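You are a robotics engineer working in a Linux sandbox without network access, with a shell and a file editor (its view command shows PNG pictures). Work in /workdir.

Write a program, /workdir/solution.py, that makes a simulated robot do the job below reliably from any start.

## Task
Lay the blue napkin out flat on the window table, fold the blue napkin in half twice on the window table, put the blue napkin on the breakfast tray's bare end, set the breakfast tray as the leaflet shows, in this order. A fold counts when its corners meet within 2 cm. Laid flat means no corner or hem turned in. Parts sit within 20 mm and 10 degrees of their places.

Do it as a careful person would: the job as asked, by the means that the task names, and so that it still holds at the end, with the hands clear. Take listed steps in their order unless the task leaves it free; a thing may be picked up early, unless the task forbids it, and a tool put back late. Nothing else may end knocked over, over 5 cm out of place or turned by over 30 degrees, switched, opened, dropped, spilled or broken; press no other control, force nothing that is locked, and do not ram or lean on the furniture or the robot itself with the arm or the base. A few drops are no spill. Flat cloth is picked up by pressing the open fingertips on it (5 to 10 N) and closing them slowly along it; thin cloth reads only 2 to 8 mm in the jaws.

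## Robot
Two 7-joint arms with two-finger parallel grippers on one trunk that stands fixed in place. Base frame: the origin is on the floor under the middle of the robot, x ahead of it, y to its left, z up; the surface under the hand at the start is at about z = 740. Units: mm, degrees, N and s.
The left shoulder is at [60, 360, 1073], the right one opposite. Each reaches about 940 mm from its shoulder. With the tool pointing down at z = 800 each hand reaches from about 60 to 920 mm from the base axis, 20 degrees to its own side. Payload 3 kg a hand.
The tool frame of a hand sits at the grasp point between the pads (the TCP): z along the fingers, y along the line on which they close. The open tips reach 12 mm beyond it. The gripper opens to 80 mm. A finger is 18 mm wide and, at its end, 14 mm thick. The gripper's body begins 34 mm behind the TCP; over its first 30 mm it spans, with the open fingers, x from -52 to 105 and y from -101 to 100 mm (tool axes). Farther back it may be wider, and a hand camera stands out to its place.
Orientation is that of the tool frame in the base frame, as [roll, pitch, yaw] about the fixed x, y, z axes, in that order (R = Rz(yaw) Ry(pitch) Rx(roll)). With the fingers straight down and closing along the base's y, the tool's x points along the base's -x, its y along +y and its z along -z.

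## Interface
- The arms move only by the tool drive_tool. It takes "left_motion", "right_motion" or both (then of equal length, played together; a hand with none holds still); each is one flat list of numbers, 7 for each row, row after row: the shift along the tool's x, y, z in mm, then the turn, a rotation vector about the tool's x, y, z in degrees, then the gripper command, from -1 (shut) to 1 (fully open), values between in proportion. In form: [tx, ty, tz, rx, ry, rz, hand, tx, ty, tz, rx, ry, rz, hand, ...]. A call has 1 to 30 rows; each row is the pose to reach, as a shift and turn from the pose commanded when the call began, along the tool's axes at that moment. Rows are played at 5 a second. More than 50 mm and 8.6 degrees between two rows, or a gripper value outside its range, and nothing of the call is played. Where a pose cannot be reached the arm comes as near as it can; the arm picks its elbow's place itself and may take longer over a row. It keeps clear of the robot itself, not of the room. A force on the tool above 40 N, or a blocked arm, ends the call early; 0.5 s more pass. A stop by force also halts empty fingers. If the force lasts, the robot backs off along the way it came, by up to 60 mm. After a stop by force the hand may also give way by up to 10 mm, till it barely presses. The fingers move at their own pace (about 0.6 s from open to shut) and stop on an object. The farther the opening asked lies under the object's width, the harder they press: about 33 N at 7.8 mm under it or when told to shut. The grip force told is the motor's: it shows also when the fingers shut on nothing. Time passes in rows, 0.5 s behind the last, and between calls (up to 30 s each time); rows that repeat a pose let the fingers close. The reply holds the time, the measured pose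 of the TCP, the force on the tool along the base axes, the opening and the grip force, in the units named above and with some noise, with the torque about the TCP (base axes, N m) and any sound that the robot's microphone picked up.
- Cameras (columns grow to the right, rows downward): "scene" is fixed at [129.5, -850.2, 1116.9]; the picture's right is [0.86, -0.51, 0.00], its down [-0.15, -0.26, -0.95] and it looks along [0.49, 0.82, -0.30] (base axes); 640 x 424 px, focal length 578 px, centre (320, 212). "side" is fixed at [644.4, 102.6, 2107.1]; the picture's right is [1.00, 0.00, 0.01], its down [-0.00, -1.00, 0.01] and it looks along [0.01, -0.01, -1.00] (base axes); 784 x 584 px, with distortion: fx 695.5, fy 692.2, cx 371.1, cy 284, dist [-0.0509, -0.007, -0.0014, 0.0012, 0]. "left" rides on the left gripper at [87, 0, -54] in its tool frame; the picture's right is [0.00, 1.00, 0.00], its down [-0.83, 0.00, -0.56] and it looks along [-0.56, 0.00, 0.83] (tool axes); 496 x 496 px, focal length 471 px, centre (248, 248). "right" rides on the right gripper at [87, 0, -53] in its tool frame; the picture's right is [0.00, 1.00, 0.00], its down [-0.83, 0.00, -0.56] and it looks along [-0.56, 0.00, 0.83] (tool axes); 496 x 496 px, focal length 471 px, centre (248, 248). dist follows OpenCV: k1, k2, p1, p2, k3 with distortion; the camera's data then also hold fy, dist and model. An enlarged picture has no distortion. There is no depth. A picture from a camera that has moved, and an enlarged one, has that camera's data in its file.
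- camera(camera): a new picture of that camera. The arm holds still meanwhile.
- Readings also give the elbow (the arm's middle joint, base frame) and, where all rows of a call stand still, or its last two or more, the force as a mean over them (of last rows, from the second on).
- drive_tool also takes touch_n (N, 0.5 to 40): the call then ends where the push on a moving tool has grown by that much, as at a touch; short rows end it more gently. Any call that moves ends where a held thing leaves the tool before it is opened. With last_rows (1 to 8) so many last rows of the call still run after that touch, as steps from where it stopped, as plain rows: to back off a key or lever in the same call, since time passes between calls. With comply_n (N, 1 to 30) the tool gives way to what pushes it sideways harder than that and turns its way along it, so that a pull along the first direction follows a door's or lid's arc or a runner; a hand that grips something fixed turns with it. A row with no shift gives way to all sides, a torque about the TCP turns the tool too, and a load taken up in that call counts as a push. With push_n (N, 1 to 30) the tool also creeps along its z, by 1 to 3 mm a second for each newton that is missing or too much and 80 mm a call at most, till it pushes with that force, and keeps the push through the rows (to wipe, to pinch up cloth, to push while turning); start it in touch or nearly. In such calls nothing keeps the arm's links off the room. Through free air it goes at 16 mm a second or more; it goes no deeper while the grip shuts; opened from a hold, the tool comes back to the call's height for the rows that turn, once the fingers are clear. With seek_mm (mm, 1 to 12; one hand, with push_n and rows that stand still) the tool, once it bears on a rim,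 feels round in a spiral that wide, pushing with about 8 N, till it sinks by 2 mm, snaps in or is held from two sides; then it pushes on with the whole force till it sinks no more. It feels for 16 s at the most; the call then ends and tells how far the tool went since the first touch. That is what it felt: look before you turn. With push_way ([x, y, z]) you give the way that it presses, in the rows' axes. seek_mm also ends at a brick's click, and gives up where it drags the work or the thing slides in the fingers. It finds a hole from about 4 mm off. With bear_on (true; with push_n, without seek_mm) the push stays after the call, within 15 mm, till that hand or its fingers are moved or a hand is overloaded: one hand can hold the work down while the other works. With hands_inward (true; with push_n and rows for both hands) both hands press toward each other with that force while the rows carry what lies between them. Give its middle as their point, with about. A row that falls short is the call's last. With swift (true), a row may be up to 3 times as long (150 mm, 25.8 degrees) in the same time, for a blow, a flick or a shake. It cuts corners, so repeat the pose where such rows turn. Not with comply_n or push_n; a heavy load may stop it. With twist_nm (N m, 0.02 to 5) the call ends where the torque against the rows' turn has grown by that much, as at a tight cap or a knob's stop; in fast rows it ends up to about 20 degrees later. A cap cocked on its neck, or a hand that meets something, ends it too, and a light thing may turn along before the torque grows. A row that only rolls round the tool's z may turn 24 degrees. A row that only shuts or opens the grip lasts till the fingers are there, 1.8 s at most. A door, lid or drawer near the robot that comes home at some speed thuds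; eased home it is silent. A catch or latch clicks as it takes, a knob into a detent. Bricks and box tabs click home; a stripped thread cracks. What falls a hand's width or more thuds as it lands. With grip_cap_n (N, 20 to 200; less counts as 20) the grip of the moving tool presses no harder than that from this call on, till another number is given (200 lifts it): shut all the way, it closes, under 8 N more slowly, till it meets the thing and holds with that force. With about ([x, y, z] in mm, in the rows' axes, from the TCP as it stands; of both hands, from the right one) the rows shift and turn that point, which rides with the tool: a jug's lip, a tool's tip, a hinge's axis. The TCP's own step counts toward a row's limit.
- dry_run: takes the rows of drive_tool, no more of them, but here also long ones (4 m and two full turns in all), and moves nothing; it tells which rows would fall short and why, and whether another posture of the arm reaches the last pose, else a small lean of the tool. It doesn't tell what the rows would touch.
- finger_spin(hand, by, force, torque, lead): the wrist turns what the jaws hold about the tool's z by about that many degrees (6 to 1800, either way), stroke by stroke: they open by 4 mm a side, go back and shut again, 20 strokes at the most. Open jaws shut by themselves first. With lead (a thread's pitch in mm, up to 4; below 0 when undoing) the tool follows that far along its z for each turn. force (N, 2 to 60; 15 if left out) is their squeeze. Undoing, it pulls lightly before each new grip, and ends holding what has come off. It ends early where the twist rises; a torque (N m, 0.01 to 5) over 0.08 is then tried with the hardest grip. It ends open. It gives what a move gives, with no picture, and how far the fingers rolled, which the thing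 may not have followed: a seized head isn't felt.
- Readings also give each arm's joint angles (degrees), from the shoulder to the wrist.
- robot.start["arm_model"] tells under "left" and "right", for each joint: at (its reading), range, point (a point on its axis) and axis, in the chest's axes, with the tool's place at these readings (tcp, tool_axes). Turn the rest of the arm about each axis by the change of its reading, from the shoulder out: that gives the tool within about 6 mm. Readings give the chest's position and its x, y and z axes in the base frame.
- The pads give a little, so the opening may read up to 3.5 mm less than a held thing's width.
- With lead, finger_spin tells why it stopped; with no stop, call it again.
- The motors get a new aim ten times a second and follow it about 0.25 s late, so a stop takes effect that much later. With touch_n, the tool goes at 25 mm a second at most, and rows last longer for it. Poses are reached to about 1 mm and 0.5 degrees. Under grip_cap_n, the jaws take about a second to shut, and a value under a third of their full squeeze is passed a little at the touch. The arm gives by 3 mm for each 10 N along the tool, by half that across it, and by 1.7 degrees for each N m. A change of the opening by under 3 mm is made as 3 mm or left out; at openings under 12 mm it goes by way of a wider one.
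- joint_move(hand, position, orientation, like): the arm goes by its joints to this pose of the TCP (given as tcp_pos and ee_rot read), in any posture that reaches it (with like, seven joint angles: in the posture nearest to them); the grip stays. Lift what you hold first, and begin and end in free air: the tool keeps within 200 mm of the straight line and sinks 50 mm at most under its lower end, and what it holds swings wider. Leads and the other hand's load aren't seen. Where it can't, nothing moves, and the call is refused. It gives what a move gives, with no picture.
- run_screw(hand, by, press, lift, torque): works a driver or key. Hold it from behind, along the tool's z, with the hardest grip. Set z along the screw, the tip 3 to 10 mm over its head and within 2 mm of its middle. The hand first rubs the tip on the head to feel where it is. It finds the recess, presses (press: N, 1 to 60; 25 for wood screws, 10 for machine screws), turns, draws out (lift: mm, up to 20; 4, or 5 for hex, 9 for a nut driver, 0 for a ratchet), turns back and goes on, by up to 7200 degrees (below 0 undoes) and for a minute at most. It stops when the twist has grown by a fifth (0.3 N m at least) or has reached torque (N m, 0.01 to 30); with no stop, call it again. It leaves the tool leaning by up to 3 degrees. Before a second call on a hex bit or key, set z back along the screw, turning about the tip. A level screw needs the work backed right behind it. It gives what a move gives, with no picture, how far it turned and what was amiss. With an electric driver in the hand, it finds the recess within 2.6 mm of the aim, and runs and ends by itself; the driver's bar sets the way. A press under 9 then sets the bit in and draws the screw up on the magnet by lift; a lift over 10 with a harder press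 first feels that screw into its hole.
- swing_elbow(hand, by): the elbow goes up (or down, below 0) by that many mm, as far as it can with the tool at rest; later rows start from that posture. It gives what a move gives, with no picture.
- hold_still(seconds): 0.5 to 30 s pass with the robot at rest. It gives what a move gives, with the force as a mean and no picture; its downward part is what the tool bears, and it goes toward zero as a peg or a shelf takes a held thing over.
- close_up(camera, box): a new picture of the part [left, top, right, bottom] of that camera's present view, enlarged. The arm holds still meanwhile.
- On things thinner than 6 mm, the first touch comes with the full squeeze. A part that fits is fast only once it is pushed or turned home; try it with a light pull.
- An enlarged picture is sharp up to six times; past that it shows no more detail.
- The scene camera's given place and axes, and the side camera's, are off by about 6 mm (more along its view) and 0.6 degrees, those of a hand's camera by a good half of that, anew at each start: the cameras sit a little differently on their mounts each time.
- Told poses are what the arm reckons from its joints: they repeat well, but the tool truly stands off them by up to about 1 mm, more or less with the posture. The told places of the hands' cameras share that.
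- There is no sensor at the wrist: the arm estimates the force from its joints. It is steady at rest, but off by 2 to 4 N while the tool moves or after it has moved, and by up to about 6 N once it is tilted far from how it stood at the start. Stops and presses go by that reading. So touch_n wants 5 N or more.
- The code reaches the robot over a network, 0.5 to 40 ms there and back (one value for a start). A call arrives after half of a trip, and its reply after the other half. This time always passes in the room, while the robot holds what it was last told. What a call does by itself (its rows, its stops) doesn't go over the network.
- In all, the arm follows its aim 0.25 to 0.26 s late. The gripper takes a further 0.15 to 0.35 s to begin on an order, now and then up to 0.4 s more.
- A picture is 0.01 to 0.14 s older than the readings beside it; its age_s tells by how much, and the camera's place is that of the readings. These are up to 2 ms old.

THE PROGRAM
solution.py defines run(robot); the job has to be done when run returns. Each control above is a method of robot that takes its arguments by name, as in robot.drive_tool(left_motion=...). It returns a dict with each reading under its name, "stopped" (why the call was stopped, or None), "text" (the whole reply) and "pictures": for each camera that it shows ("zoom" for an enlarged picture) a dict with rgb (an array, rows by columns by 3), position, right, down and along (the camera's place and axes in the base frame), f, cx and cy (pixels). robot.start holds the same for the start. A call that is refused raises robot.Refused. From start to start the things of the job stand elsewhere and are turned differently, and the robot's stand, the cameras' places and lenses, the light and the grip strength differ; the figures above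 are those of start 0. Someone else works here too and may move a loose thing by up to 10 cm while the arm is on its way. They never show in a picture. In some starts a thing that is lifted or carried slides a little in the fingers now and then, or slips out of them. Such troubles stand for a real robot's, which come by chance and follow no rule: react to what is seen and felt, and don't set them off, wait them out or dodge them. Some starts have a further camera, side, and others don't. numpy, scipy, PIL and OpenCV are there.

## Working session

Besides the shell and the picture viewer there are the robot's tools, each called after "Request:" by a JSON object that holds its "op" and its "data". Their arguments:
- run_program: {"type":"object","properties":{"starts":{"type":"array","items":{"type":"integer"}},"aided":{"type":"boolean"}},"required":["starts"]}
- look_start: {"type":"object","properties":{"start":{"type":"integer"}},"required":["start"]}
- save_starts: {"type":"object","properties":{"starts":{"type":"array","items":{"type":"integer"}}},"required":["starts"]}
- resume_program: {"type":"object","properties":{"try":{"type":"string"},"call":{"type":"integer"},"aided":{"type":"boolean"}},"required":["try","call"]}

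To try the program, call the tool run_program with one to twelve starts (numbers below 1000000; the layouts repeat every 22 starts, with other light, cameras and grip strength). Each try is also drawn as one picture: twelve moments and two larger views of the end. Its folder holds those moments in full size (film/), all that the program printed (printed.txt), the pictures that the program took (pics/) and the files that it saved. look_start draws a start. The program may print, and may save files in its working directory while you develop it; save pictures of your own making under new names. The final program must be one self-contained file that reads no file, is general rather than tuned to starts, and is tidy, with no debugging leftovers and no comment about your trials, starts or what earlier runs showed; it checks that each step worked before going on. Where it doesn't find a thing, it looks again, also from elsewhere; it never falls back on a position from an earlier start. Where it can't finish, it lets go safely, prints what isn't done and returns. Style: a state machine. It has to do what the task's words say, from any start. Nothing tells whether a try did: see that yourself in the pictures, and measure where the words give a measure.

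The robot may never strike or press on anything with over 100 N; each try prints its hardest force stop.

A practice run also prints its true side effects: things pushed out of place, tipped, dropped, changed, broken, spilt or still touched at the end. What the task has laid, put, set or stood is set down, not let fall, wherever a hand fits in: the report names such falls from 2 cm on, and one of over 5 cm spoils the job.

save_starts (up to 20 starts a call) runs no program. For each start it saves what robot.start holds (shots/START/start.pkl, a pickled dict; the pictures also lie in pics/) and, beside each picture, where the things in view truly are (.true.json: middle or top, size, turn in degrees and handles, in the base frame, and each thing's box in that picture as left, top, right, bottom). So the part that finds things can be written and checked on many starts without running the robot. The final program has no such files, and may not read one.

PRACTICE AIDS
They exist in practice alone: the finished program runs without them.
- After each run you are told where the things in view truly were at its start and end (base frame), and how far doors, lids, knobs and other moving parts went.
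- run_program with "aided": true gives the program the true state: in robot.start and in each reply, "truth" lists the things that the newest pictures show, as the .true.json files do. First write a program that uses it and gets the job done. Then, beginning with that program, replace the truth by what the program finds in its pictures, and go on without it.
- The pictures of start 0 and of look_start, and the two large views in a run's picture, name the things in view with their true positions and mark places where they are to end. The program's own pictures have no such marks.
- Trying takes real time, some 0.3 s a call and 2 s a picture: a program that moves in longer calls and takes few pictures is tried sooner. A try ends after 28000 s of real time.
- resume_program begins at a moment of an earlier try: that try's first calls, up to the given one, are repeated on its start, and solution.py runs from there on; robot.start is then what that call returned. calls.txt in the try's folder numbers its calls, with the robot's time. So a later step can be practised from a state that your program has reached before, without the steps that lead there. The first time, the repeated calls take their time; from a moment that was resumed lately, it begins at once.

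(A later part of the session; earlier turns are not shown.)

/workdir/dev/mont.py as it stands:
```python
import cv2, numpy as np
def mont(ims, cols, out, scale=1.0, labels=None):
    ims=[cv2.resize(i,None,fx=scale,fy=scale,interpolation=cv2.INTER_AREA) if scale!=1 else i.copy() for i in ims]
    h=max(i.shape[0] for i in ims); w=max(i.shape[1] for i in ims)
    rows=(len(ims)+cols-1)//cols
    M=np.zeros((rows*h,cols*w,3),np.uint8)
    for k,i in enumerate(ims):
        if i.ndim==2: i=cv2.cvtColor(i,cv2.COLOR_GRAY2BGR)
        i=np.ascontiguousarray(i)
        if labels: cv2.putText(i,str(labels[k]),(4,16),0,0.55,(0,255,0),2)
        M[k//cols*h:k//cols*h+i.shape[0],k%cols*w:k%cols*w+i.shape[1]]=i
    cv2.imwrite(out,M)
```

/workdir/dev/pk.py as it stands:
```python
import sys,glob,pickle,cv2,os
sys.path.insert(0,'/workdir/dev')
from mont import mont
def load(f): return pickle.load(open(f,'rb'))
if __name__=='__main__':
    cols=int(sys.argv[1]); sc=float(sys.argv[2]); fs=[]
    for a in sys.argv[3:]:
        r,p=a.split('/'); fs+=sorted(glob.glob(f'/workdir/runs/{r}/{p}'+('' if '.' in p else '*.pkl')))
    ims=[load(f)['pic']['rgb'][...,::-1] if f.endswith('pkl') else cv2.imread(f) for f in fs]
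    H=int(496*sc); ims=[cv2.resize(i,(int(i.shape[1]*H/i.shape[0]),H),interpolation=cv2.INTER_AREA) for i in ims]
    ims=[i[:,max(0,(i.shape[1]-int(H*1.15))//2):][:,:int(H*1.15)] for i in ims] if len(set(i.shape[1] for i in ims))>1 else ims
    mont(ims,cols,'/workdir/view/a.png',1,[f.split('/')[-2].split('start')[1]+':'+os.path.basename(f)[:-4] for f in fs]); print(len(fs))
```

Request:
{"op": "resume_program", "data": {"try": "042_start20", "call": 145, "aided": true}}

```text
start 20: the program ran to its end; ended at 301 s after 16 calls; force stops 0; side effects: none; picture: runs/044_start20/film.png
truly, at the start (base frame, mm): blue napkin middle [765.0, -26.0, 758.0], its own corners [[758.0, 8.0, 741.0], [855.0, 34.0, 743.0], [709.0, -93.0, 741.0], [655.0, -81.0, 754.0]], 21% lying open; window table top [925.0, -50.0, 740.0], turned -90.0 degrees; breakfast tray's bare end top [673.0, 275.0, 747.0], turned -90.0 degrees; coffee bowl middle [765.0, -325.0, 782.0], turned -90.0 degrees; egg cup middle [790.0, -515.0, 761.0], turned -173.0 degrees; butter pot middle [575.0, -247.0, 760.0], turned -71.0 degrees; boiled egg middle [715.0, -420.0, 780.0], turned -90.0 degrees; butter pot lid middle [632.0, -405.0, 767.0], turned -90.0 degrees; breakfast tray middle [745.0, 275.0, 750.0], turned -90.0 degrees; crockery board middle [710.0, -360.0, 751.0], turned -90.0 degrees; breakfast leaflet middle [1077.0, -12.0, 873.0], turned -87.0 degrees
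truly, at the end (base frame, mm): blue napkin middle [673.0, 275.0, 750.0], its own corners [[596.0, 198.0, 748.0], [590.0, 201.0, 751.0], [590.0, 198.0, 750.0], [591.0, 195.0, 749.0]], 26% lying open; window table top [925.0, -50.0, 740.0], turned -90.0 degrees; breakfast tray's bare end top [673.0, 275.0, 747.0], turned -90.0 degrees; coffee bowl middle [765.0, -325.0, 782.0], turned -90.0 degrees; egg cup middle [790.0, -515.0, 761.0], turned -173.0 degrees; butter pot middle [575.0, -247.0, 760.0], turned -71.0 degrees; boiled egg middle [715.0, -420.0, 780.0], turned -90.0 degrees; butter pot lid middle [632.0, -405.0, 767.0], turned -90.0 degrees; breakfast tray middle [745.0, 275.0, 750.0], turned -90.0 degrees; coffee mill case middle [1146.0, 349.0, 816.0], turned -68.0 degrees; breakfast leaflet middle [1077.0, -12.0, 873.0], turned -87.0 degrees; crockery board middle [710.0, -360.0, 751.0], turned -90.0 degrees; brown carton left bottom flap middle [788.0, -15.0, 518.0], turned to 0.0 degrees (shut 90.0, open 0.0)
truly, parts that move: brown carton left bottom flap turns from 90 (shut) to 0 (open) degrees: 0 at the start, 0 to 0 on the way, 0 at the end; brown carton front bottom flap turns from 90 (shut) to 0 (open) degrees: 0 at the start, 0 to 0 on the way, 0 at the end; brown carton back bottom flap turns from 90 (shut) to 0 (open) degrees: 0 at the start, 0 to 0 on the way, 0 at the end; brown carton right bottom flap turns from 90 (shut) to 0 (open) degrees: -0 at the start, -0 to -0 on the way, -0 at the end
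variant (((-10,35,75),(20,120,50,12),(15,190,22,12),(-50,195,0)),((-55,90,0),(-10,75,0),(50,70,-10),(130,55,-18),(216,33,-22)),1)
lift ['-7 -58 -165', '-33 -45 -166', '-24 -55 -169', '-15 -60 -169'] 9 10 14 18 24 29
(-55, 90, 0) ['5 -59 -166', '-25 -49 -167', '-13 -59 -169', '-4 -64 -169'] 10 11 16 18 26 32
(-10, 75, 0) ['-6 -69 -163', '-29 -55 -165', '-15 -64 -168', '-12 -69 -167'] 6 7 11 17 22 27
(50, 70, -10) ['-60 -73 -137', '-80 -68 -136', '-68 -73 -140', '-66 -75 -140'] 2 8 9 14 16 22
(130, 55, -18) ['-125 -81 -54', '-132 -79 -52', '-132 -81 -53', '-131 -84 -53'] 2 3 5 7 7 8
(216, 33, -22) ['-143 -77 -24', '-149 -74 -21', '-149 -77 -22', '-148 -80 -23'] 3 3 6 6 6 7
end ['-184 -77 -107', '-190 -74 -104', '-190 -77 -105', '-189 -80 -106'] 3 3 6 6 6 7
```

```bash
cd /workdir && python dev/pk.py 4 0.5 '044_start20/p*zoom.pkl'; grep -E "NOTE|STOP" runs/044_start20/log.txt | cut -c1-200
```

```text
7
```

View /workdir/view/a.png

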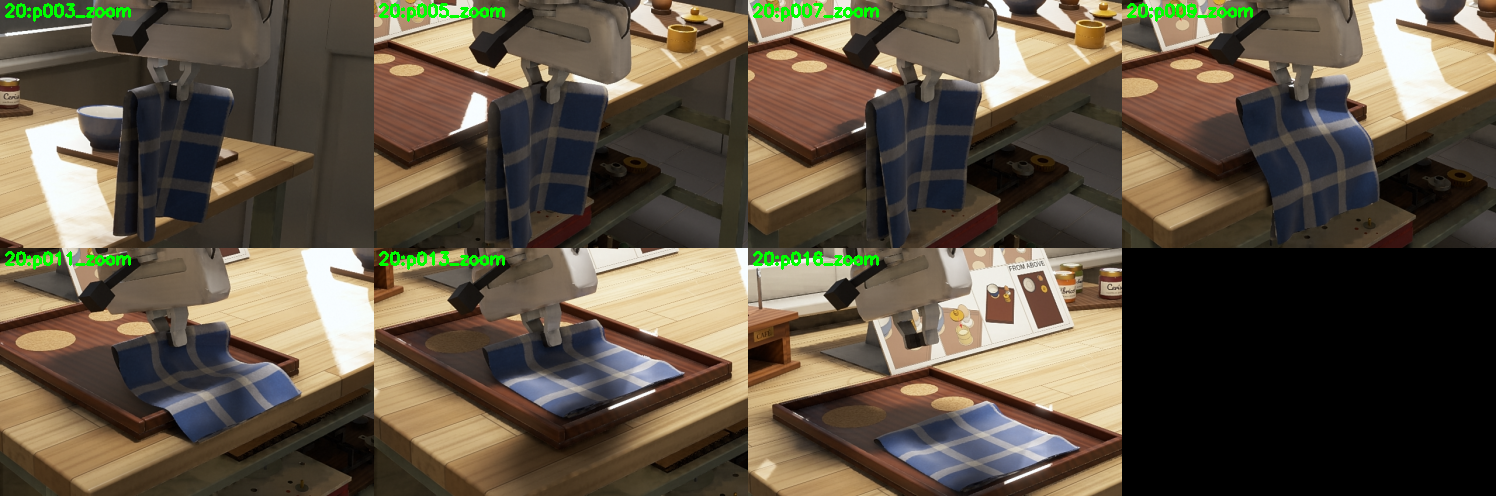

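```bash
cd /workdir && ls && wc -l src/*.py dev/*.py && cat src/a_base.py
```

```text
dev
old
pics
runs
shots
solution.py
src
start0
view
   231 src/a_base.py
   199 src/b_arms.py
   129 src/c_cloth.py
   180 src/d_parts.py
   321 src/e_table.py
   461 src/f_drape.py
   212 src/h_job.py
    20 dev/at.py
    25 dev/col.py
    16 dev/crop.py
    25 dev/ct.py
    20 dev/data.py
    39 dev/dbg.py
    20 dev/dr.py
    10 dev/e1.py
    18 dev/e10.py
    11 dev/e11.py
    23 dev/e2.py
     8 dev/e3.py
    12 dev/e4.py
    22 dev/e5.py
    19 dev/e6.py
    40 dev/e7.py
     5 dev/e8.py
    16 dev/e9.py
    12 dev/eg.py
     9 dev/eg2.py
    17 dev/exp.py
   172 dev/exp009.py
    16 dev/exp013.py
    48 dev/expa.py
    23 dev/expc.py
    58 dev/fake.py
    23 dev/fb.py
    16 dev/fc.py
    31 dev/fing.py
    17 dev/fitt.py
    17 dev/fk.py
    10 dev/fk2.py
    12 dev/fs.py
    45 dev/fx.py
    83 dev/harness.py
    39 dev/ik.py
   111 dev/lib.py
     5 dev/mk.py
    12 dev/mont.py
     6 dev/new.py
    12 dev/pk.py
    20 dev/prof.py
    12 dev/show.py
    13 dev/srch.py
    28 dev/sum.py
    16 dev/t.py
     6 dev/trayt.py
     8 dev/truth.py
  2979 total
import itertools
from collections import Counter, namedtuple
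from functools import cached_property

import cv2
import numpy as np
from scipy import ndimage, optimize
from scipy.spatial import distance
from scipy.spatial.transform import Rotation

HANDS = ("left", "right")
SIDE = {"left": 1.0, "right": -1.0}
OTHER = {"left": "right", "right": "left"}
TABLE = 740.0


class Setback(Exception):
    """A step has not come out as it should."""


# ---------------------------------------------------------------- geometry

def vec(*values):
    return np.array(values, float)


def norm(v):
    return float(np.linalg.norm(v))


def unit(v):
    return np.asarray(v, float) / max(norm(v), 1e-9)


def units(vectors):
    return vectors / (np.linalg.norm(vectors, axis=-1, keepdims=True) + 1e-9)


def heading(degrees):
    return vec(np.cos(np.radians(degrees)), np.sin(np.radians(degrees)))


def azimuth(v):
    return float(np.degrees(np.arctan2(v[1], v[0])))


def across(v):
    return vec(-v[1], v[0])


def wrap(angle, period=360.0):
    return (angle + period / 2) % period - period / 2


def at(xy, z):
    return vec(xy[0], xy[1], z)


def ramp(values, low, high):
    return np.clip((values - low) / (high - low), 0, 1)


def ring(xy, radius, z, count=16):
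    angles = np.linspace(0, 2 * np.pi, count, endpoint=False)
    return np.c_[xy[0] + radius * np.cos(angles), xy[1] + radius * np.sin(angles), np.full(count, z)]


def block(xs, ys, zs):
    return np.array(list(itertools.product(xs, ys, zs)), float)


def spin(degrees):
    c, s = heading(degrees)
    return np.array([(c, -s, 0), (s, c, 0), (0, 0, 1)])


def slope(direction):
    """The angle of a unit vector from the vertical, as a horizontal vector."""
    return unit(direction[:2]) * np.degrees(np.arccos(np.clip(direction[2], -1, 1)))


class Pose:
    """A hand pose: the fingers point down, roll by `yaw` about the vertical (0: they
    close along y, the camera is on the robot's side) and then lean by |lean| degrees
    toward the horizontal direction `lean`."""

    DOWN = np.diag([-1.0, 1.0, -1.0])

    def __init__(self, p, yaw=0.0, lean=(0.0, 0.0)):
        self.p = np.array(p, float)
        self.yaw = float(yaw)
        self.lean = np.array(lean, float)

    @staticmethod
    def swing(lean):
        return Rotation.from_rotvec([lean[1], -lean[0], 0.0], degrees=True).as_matrix()

    @classmethod
    def from_axes(cls, p, axes, near_yaw):
        lean = -slope(-axes[:, 2])
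        yaw = azimuth(-(cls.swing(lean).T @ axes)[:, 0])
        return cls(p, near_yaw + wrap(yaw - near_yaw), lean)

    @cached_property
    def axes(self):
        return self.swing(self.lean) @ spin(self.yaw) @ self.DOWN

    def carry(self, points):
        """Points of the tool frame in the base frame."""
        return self.p + points @ self.axes.T

    def moved(self, shift):
        return Pose(self.p + shift, self.yaw, self.lean)

    def raised(self, height):
        return self.moved(vec(0, 0, height))

    def placed(self, p):
        return Pose(p, self.yaw, self.lean)

    def toward(self, other, t):
        return Pose(self.p + (other.p - self.p) * t, self.yaw + (other.yaw - self.yaw) * t,
                    self.lean + (other.lean - self.lean) * t)


def climb(score, start, steps, rounds=5, count=150):
    """The arguments near `start` with the highest score, by a narrowing random search
    that begins with the rows of `steps` as its strides."""
    random = np.random.default_rng(0)
    offset, scatter = np.zeros(len(steps)), np.eye(len(steps))
    for size in [4 * count] + [count] * (rounds - 1):
        tries = np.vstack([offset, random.multivariate_normal(offset, scatter, size)])
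        scores = score(start + tries @ steps)
        leaders = tries[np.argsort(-scores)[:count // 10]]
        scatter = 0.25 * scatter + 0.75 * np.cov(leaders.T)
        offset = leaders[0]
    return start + offset @ steps, float(scores.max())


# ---------------------------------------------------------------- pictures

def disc(radius):
    return cv2.getStructuringElement(cv2.MORPH_ELLIPSE, (2 * radius + 1, 2 * radius + 1))


def lookup(image, pixels):
    return cv2.remap(image, np.ascontiguousarray(pixels, np.float32), None, cv2.INTER_LINEAR)


def largest_patch(mask):
    labels, _ = ndimage.label(mask)
    return labels == 1 + np.argmax(np.bincount(labels.ravel(), minlength=2)[1:])


class View:
    """A picture, the model of the camera that took it, and its colours and edges."""

    def __init__(self, picture, shift=0.0):
        self.rgb = picture["rgb"]
        self.origin = np.array(picture["position"], float) + shift
        self.axes = np.array([picture["right"], picture["down"], picture["along"]], float)
        self.focal = float(picture["f"])
        self.centre = vec(picture["cx"], picture["cy"]) - 0.5
        self.size = vec(self.rgb.shape[1], self.rgb.shape[0])
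        self.free = np.ones(self.rgb.shape[:2], np.float32)
        red, green, blue = cv2.split(np.log(cv2.GaussianBlur(self.rgb.astype(np.float32), (0, 0), 0.7) + 6))
        warm, pale = red - green, green - blue
        self.colours = {
            "yellow": ramp(pale - warm, 0.18, 0.36),
            "brown": ramp(warm, 0.2, 0.3) * ramp(pale, 0.3, 0.42) * ramp(pale - warm, 0.42, 0.28),
            "white": ramp(np.abs(warm + pale), 0.44, 0.24),
            "blue": ramp(-warm - pale, -0.05, 0.2),
            "red": ramp(warm - pale, 0.0, 0.1),
            "cork": ramp(pale - warm, 0.0, 0.1),
        }
        self.channels = cv2.merge([(red + green + blue) / 3, 1.5 * warm, 1.5 * pale])
        self.fields = {}

    def pixels(self, points):
        local = (np.asarray(points, float) - self.origin) @ self.axes.T
        return local[..., :2] / np.maximum(local[..., 2:], 1.0) * self.focal + self.centre

    def scale(self, point):
        """Pixels to the millimetre at that point."""
        return self.focal / norm(point - self.origin)

    def hide(self, body):
        """Leaves out the part of the picture that a convex body (a cloud of points) covers."""
        if ((body - self.origin) @ self.axes[2]).min() > 20:
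            cv2.fillConvexPoly(self.free, cv2.convexHull(self.pixels(body).astype(np.int32)), 0.0)

    def field(self, blur):
        """Each pixel's edge direction, as a doubled angle, scaled to 1 on the crest of an edge."""
        if blur not in self.fields:
            smooth = cv2.GaussianBlur(self.channels, (0, 0), 0.7)
            du, dv = (cv2.Sobel(smooth, cv2.CV_32F, *order) / 8 for order in ((1, 0), (0, 1)))
            crest = cv2.dilate((du * du + dv * dv).sum(2), disc(2)) + 0.02 ** 2
            field = cv2.merge([(du * du - dv * dv).sum(2) / crest, (2 * du * dv).sum(2) / crest])
            self.fields[blur] = cv2.GaussianBlur(field, (0, 0), blur) * np.float32(np.hypot(1, blur))
        return self.fields[blur]

    def edge_match(self, points, normals, blur):
        """How well each row of outline points lies on edges of the picture. The normals are
        those of the planes through the camera that touch the outline there."""
        pixels = self.pixels(points)
        u, v = np.moveaxis(units(normals @ self.axes[:2].T), -1, 0)
        field, free = lookup(self.field(blur), pixels), lookup(self.free, pixels) * normals.any(-1)
        match = field[..., 0] * (u * u - v * v) + field[..., 1] * 2 * u * v
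        return (match * free).sum(1) / np.maximum(free.sum(1), 0.5 * free.shape[1])

    def colour_match(self, points, colour):
        pixels = self.pixels(points)
        free = lookup(self.free, pixels)
        return (lookup(self.colours[colour], pixels) * free).sum(1) / np.maximum(free.sum(1), 0.4 * free.shape[1])


class TopView:
    """A picture redrawn as seen from above on a level surface; rows run along x, columns along y."""

    def __init__(self, view, low, high, z, cell=1.0):
        self.low, self.cell = np.array(low, float), cell
        self.xy = np.moveaxis(np.mgrid[low[0]:high[0]:cell, low[1]:high[1]:cell], 0, -1)
        self.pixels = view.pixels(np.dstack([self.xy, np.full(self.xy.shape[:2], z)]))
        self.seen = self.sample(view.free) > 0.99

    def sample(self, image):
        return lookup(image, self.pixels)

    def value(self, grid, xy):
        index = (np.atleast_2d(xy) - self.low) / self.cell
        return ndimage.map_coordinates(grid.astype(np.float32), np.moveaxis(index, -1, 0), order=0)
```

```bash
cd /workdir && cat src/b_arms.py src/c_cloth.py
```

```text
# ---------------------------------------------------------------- arms

FINGER_EDGE = np.array([(7.2, 13, 11.2), (7.2, 0, 11.2), (5.3, 0, 12.2), (2.0, 0, 12.6), (1.7, 0, 10.7), (-2.5, 0, 12.6),
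                        (-6.3, 0, 12.2), (-8.5, 0, 10.7), (-9.6, 0, 8.8), (-9.9, 0, 6.1), (-6.6, 0, 2.2),
                        (-9.2, 0, 1.6), (-9.0, 0, -5.2)])
HAND_BODY = np.vstack([block((-26, -13, 0, 13, 26), np.linspace(-102, 102, 15), (-34,)),
                       block((-33, 33), np.linspace(-102, 102, 15), (-46, -70)),
                       block((-52,), (-15, 15), (-42, -70)),
                       [(x, y, z) for x, z in ((50, -50), (70, -50), (80, -43), (90, -36), (98, -47), (105, -57), (84, -72))
                        for y in (-22, 0, 22)]])


def finger(opening, side, margin=0.0):
    """Points on a finger, in the tool frame."""
    wide = (-10 - margin, 0, 10 + margin)
    return np.vstack([block(wide, side * (opening / 2 + vec(-margin, thick + margin)), (z,))
                      for z, thick in ((12 + margin, 14), (0, 16), (-12, 20), (-24, 24), (-34, 27))])


class Arms:
    """Both arms: readings, reach and smooth moves through waypoints."""

    WRIST_BACK, WRIST_ASIDE, STRETCH = 207.0, 88.0, 703.0
    ROW_TURN = 8.0
    ROLL_RANGE = (-112.0, 202.0)

    def __init__(self, robot):
        self.robot = robot
        self.now = dict(robot.start)
        self.shoulder = {h: vec(60, 360 * SIDE[h], 1073) for h in HANDS}
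        for hand, model in robot.start.get("arm_model", {}).items():
            self.shoulder[hand] = vec(*model["point"][0]) + robot.start["chest position"]
        self.mount_error = {h: np.zeros(3) for h in HANDS}
        self.finger_views = {h: [] for h in HANDS}
        self.opening = {h: 0.0 if self.now[h + "_grip_force"] > 5 else self.width(h) for h in HANDS}

    def call(self, control, **arguments):
        reply = getattr(self.robot, control)(**arguments)
        self.now.update(reply)
        return reply

    def look(self, hand, area=None):
        """A picture of the hand's camera; with `area`, one enlarged to the box around these points."""
        pose = self.pose(hand)
        shift = pose.axes @ self.mount_error[hand]
        view = View(self.call("camera", camera=hand)["pictures"][hand], shift)
        if area is not None:
            pixels = np.clip(view.pixels(area), 0, view.size)
            box = [int(n) for n in (*pixels.min(0), *pixels.max(0))]
            if min(box[2] - box[0], box[3] - box[1]) > 60:
                view = View(self.call("close_up", camera=hand, box=box)["pictures"]["zoom"], shift)
        for side in (-1, 1):
            view.hide(pose.carry(finger(self.width(hand), side, 1.5)))
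        return view

    def calibrate(self, hand):
        """Finds how far the camera sits off its told place, from where it sees the open fingertips."""
        pose = self.pose(hand)
        self.finger_views[hand].append((View(self.call("camera", camera=hand)["pictures"][hand]), pose))
        pieces = [(a + (b - a) * t + vec(0, self.width(hand) / 2, 0), b - a) for a, b in zip(FINGER_EDGE, FINGER_EDGE[1:])
                  for t in np.arange(0.5, norm(b - a)) / norm(b - a)]
        points, tangents = (np.vstack([part, part * (1, -1, 1)]) for part in map(np.array, zip(*pieces)))

        def score(errors, blur):
            total = 0
            for view, seen_from in self.finger_views[hand]:
                edge = seen_from.carry(points - errors[:, None])
                total += view.edge_match(edge, np.cross(edge - view.origin, tangents @ seen_from.axes.T), blur)
            return total / len(self.finger_views[hand])

        error = np.zeros(3)
        for blur, stride in ((6, 3.5), (2, 1.2), (0.7, 0.4)):
            error, match = climb(lambda errors: score(errors, blur), error, np.eye(3) * stride, rounds=7, count=200)
        if match > 0.3:
            self.mount_error[hand] = error
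        return match

    def width(self, hand):
        return float(self.now[hand + "_width"])

    def force(self, hand):
        return np.array(self.now[hand + "_force"], float)

    def bearing(self, hand, p):
        return azimuth(p[:2] - self.shoulder[hand][:2])

    def pose(self, hand):
        p = np.array(self.now[hand + "_tcp_pos"], float)
        axes = Rotation.from_euler("xyz", self.now[hand + "_ee_rot"], degrees=True).as_matrix()
        wrist_roll = self.now[hand + "_joint angles"][6]
        return Pose.from_axes(p, axes, self.bearing(hand, p) + SIDE[hand] * wrist_roll)

    def stretch(self, hand, pose):
        """The distance from shoulder to wrist that the pose asks for."""
        fingers = pose.axes[:, 2]
        arm = pose.p - self.WRIST_BACK * fingers - self.shoulder[hand]
        along = arm @ fingers
        return float(np.hypot(along, norm(arm - along * fingers) - self.WRIST_ASIDE))

    def can_roll(self, hand, pose):
        roll = SIDE[hand] * (self.bearing(hand, pose.p) - pose.yaw)
        return self.ROLL_RANGE[0] <= roll <= self.ROLL_RANGE[1]

    def reachable(self, hand, pose):
        return self.stretch(hand, pose) <= self.STRETCH and self.can_roll(hand, pose)

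    def apart(self, one, other):
        """Whether two hands, with their wrists, have room beside each other in these poses."""
        wrists = [pose.p - np.outer((150, 200, 250), pose.axes[:, 2]) for pose in (one, other)]
        bodies = [pose.carry(HAND_BODY) for pose in (one, other)]
        return (distance.cdist(*wrists).min() > 195 and distance.cdist(*bodies).min() > 25
                and min(distance.cdist(wrists[0], bodies[1]).min(), distance.cdist(wrists[1], bodies[0]).min()) > 95)

    def within_reach(self, hand, pose):
        """The pose, leant outward as far as the arm needs to get there."""
        outward = heading(self.bearing(hand, pose.p))

        def leant(angle):
            return Pose(pose.p, pose.yaw, pose.lean + outward * angle)

        def excess(angle):
            return self.stretch(hand, leant(angle)) - self.STRETCH - 3

        if excess(0) <= 0:
            return pose
        most = max(5.0, 55.0 - pose.lean @ outward)
        return leant(optimize.brentq(excess, 0, most, xtol=0.05) if excess(most) < 0 else most)

    def rows_along(self, routes, speed, ease):
        """Cuts the routes into rows of bounded length; the hands pass their waypoints together."""
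        hands = list(routes)
        fine = {h: [self.pose(h)] for h in hands}
        last = {h: fine[h][0] for h in hands}
        for leg in range(max(len(route) for route in routes.values())):
            ends = {h: routes[h][min(leg, len(routes[h]) - 1)] for h in hands}
            count = 1 + int(max(max(norm(ends[h].p - last[h].p) / 8, abs(ends[h].yaw - last[h].yaw) / 2,
                                    norm(ends[h].lean - last[h].lean) / 2) for h in hands))
            for h in hands:
                fine[h] += [self.within_reach(h, last[h].toward(ends[h], (i + 1) / count))
                            for i in range(count)]
            last = ends
        cost = np.max([[max(norm(b.p - a.p) / (speed / 5),
                            (abs(b.yaw - a.yaw) ** 2 + norm(b.lean - a.lean) ** 2) ** 0.5 / (self.ROW_TURN - 0.8))
                        for a, b in zip(fine[h], fine[h][1:])] for h in hands], 0)
        done = np.concatenate([[0], np.cumsum(cost + 1e-9)])
        count = max(1, int(np.ceil(done[-1])) + ease)
        index = np.arange(count)
        weights = np.minimum(1, np.minimum(index + 1, count - index) / (ease + 1))
        while weights.sum() < done[-1]:
            weights = np.insert(weights, len(weights) // 2, 1.0)
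        marks = np.interp(np.cumsum(weights) / weights.sum() * done[-1], done, np.arange(len(done)))
        lower = np.minimum(marks.astype(int), len(done) - 2)
        return {h: [fine[h][i].toward(fine[h][i + 1], m - i) for i, m in zip(lower, marks)] for h in hands}

    def play(self, rows, openings, **options):
        """Plays poses and openings row by row; gives the reason of an early stop, if any."""
        count = len(next(iter(rows.values())))
        for first in range(0, count, 30):
            motions = {}
            for hand, poses in rows.items():
                here = self.pose(hand)
                numbers = []
                for pose, opening in zip(poses[first:first + 30], openings[hand][first:first + 30]):
                    turn = Rotation.from_matrix(here.axes.T @ pose.axes).as_rotvec(degrees=True)
                    numbers += [*(here.axes.T @ (pose.p - here.p)), *turn, np.clip(opening / 40 - 1, -1, 1)]
                    self.opening[hand] = opening
                motions[hand + "_motion"] = [float(n) for n in numbers]
            reply = self.call("drive_tool", **motions, **options)
            if reply["stopped"]:
                return reply["stopped"]
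        return None

    def move(self, routes, speed=220.0, ease=1, opening=None, dwell=0, **options):
        """Moves one or both hands through their waypoints. `opening` maps a hand to the
        width that it takes on the way."""
        rows = self.rows_along(routes, speed, ease)
        rows = {h: poses + poses[-1:] * dwell for h, poses in rows.items()}
        openings = {h: [(opening or {}).get(h, self.opening[h])] * len(rows[h]) for h in rows}
        return self.play(rows, openings, **options)

    def twisted(self, hand):
        """Whether the wrist has left the posture that the reach model assumes."""
        joints = self.now[hand + "_joint angles"]
        return abs(joints[4]) > 90 or joints[5] < 0

    def swing(self, hand, pose, level=False):
        """Takes an empty hand to the pose by its joints, with the elbow up and the wrist in its
        usual posture or, for level fingers, turned over."""
        turn = -SIDE[hand] * self.bearing(hand, pose.p - self.WRIST_BACK * pose.axes[:, 2])
        like = (turn - 5, 35, 10, 140, -135, 70, 85) if level else (turn, 0, 0, 115, 0, 65, SIDE[hand] * pose.yaw + turn)
        self.call("joint_move", hand=hand, position=pose.p.tolist(), like=[float(angle) for angle in like],
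                  orientation=Rotation.from_matrix(pose.axes).as_euler("xyz", degrees=True).tolist())

    def grip(self, hands, widths, **options):
        """Steps the jaws of the given hands through the widths, standing still."""
        rows = {h: [self.pose(h)] * len(widths) for h in hands}
        return self.play(rows, {h: list(widths) for h in hands}, **options)


# ---------------------------------------------------------------- seeing the napkin

CLOTH = 325.0
Spot = namedtuple("Spot", "point inward")


class Hem(namedtuple("Hem", "left right inward")):
    """A straight stretch of the napkin's rim; its ends are named as seen from the robot."""

    @property
    def length(self):
        return norm(self.left - self.right)


class Outline(TopView):
    """The napkin's outline on a level surface."""

    def __init__(self, view, low, high, z):
        super().__init__(view, low, high, z)
        smooth = cv2.GaussianBlur(view.rgb.astype(np.float32), (0, 0), 0.8)
        self.blueness = self.sample((smooth[..., 2] - smooth[..., 0]) / (smooth.sum(2) + 30))
        values = self.blueness[self.seen]
        if (values > 0.08).sum() < 1500 or (values < 0).sum() < 1500:
            raise Setback("the napkin is not in sight")
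        level = np.clip((np.percentile(values[values > 0.08], 70) + np.median(values[values < 0])) / 2, 0.01, 0.09)
        blue = cv2.morphologyEx(((self.blueness > level) & self.seen).astype(np.uint8), cv2.MORPH_OPEN, disc(2))
        joined = cv2.morphologyEx(np.pad(blue, 20), cv2.MORPH_CLOSE, disc(15))[20:-20, 20:-20]
        self.mask = ndimage.binary_fill_holes(largest_patch(joined))
        self.points = self.xy[self.mask]
        if len(self.points) < 2500:
            raise Setback("the napkin is not in sight")
        self.contour = cv2.findContours(self.mask.astype(np.uint8), cv2.RETR_EXTERNAL, cv2.CHAIN_APPROX_NONE)[0][0]
        self.rim = self.contour[:, 0, ::-1] + self.low
        clear = cv2.erode(np.pad(self.seen.astype(np.uint8), 1), disc(4))[1:-1, 1:-1]
        self.sure = self.value(clear, self.rim) > 0

    def wedge(self, tip, radius=24.0):
        """The outline's angle at a point of its rim, and the direction into the cloth."""
        offsets = self.points - tip
        near = offsets[np.hypot(*offsets.T) < radius]
        return 360 * len(near) / (np.pi * radius ** 2), unit(near.mean(0) if len(near) else offsets.mean(0))

    def spot(self, point, radius=24.0):
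        return Spot(point, self.wedge(point, radius)[1])

    def tips(self):
        """The outline's tips, those most like a corner first."""
        kernel = disc(22).astype(np.float32)
        share = cv2.filter2D(self.mask.astype(np.float32), -1, kernel / kernel.sum(), borderType=cv2.BORDER_CONSTANT)
        rim = self.rim[self.sure]
        angles, found = 360 * self.value(share, rim), []
        for i in np.argsort(angles):
            if angles[i] < 150 and all(norm(rim[i] - rim[j]) > 35 for j in found):
                found.append(i)
        return [self.spot(rim[i]) for i in sorted(found, key=lambda i: abs(angles[i] - 75))]

    def hems(self):
        """The straight stretches of the rim that run with the napkin's stripes, the longest first."""
        slopes = (cv2.Sobel(self.blueness, cv2.CV_32F, 0, 1) + 1j * cv2.Sobel(self.blueness, cv2.CV_32F, 1, 0))[self.mask]
        vertices = cv2.approxPolyDP(self.contour, 5, True)[:, 0, ::-1] + self.low
        found = []
        for a, b in zip(vertices, np.roll(vertices, -1, 0)):
            if norm(b - a) < 70:
                continue
            run = np.array([a, (a + b) / 2, b])
            for _ in range(2):
                middle = run.mean(0)
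                along = np.linalg.svd(run - middle, full_matrices=False)[2][0]
                beside = np.abs((self.rim - middle) @ across(along))
                start = np.argmin(np.hypot(*(self.rim - middle).T))
                order = np.roll(np.arange(len(beside)), -start)
                close = (beside < 9)[order] & self.sure[order]
                run = self.rim[order[np.minimum.accumulate(close) | np.minimum.accumulate(close[::-1])[::-1]]]
                if len(run) < 50:
                    break
            else:
                inward = across(along) * np.sign(self.wedge(self.rim[start])[1] @ across(along))
                along = across(inward) * (1 if inward[0] > 0 else -1)
                reach, inset = (run - middle) @ along, (run - middle) @ inward
                depth, place = (self.points - middle) @ inward, (self.points - middle) @ along
                band = slopes[(depth > 8) & (depth < 70) & (place > reach.min() + 8) & (place < reach.max() - 8)]
                band = band / complex(*along)
                with_stripes = (band ** 4 / (np.abs(band) ** 2 + 1e-9)).real.sum() / ((np.abs(band) ** 2).sum() + 1e-9)
                if with_stripes > 0.45:
                    found.append(Hem(run[np.argmax(reach - 0.5 * inset)], run[np.argmin(reach + 0.5 * inset)], inward))
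        found.sort(key=lambda hem: -hem.length)
        return [hem for i, hem in enumerate(found) if all(hem.inward @ other.inward < 0.95 for other in found[:i])]


class Sheet:
    """The rectangle that the napkin covers: `along` is its axis nearest to x, `size` its usual
    extents along and across that axis and `span` its greatest."""

    def __init__(self, outline):
        box = cv2.boxPoints(cv2.minAreaRect(outline.points.astype(np.float32))).astype(float)
        self.along = heading(wrap(azimuth(box[1] - box[0]), 90))
        self.axes = np.array([self.along, across(self.along)])
        self.local = outline.points @ self.axes.T
        self.bounds = np.array([self.extent(axis, self.local) for axis in (0, 1)])
        self.centre, self.size = self.bounds.mean(1) @ self.axes, self.bounds[:, 1] - self.bounds[:, 0] + 1
        self.span = np.ptp(self.local, axis=0) + 1
        self.whole = bool(outline.sure.mean() > 0.98)
        rim = outline.rim @ self.axes.T
        self.dent = float(np.minimum(rim - self.bounds[:, 0], self.bounds[:, 1] - rim).min(1).max())
        ways = np.array([(-1, -1), (1, -1), (1, 1), (-1, 1)])
        corners = [outline.points[np.argmax(self.local @ way)] for way in ways]
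        self.corners = self.centre + (ways * self.size / 2) @ self.axes
        self.cuts = vec(*((self.corners[i] - corners[i]) @ unit(ways[i] @ self.axes) for i in range(4)))
        self.sides = [norm(corners[i] - corners[i - 1]) for i in range(4)]
        self.diagonals = [norm(corners[i] - corners[i + 2]) for i in range(2)]

    @staticmethod
    def extent(axis, local):
        """Where most lines of points along that axis begin and end."""
        lines = np.round(local[:, 1 - axis]).astype(int)
        return vec(*(np.median(extreme(local[:, axis], lines, np.unique(lines))) for extreme in (ndimage.minimum, ndimage.maximum)))

    def is_flat(self):
        return (self.whole and self.size.min() > CLOTH - 10 and min(self.sides) > CLOTH - 18 and self.dent < 14
                and self.cuts.max() < 11 and np.ptp(self.diagonals) < 18)

    def is_strip(self):
        return ((np.sort(self.size) > (CLOTH / 2 - 12, CLOTH - 15)).all()
                and (np.sort(self.span) < (CLOTH / 2 + 22, CLOTH + 27)).all())

    def is_square(self):
        return self.size.min() > CLOTH / 2 - 12 and self.span.max() < CLOTH / 2 + 25
```

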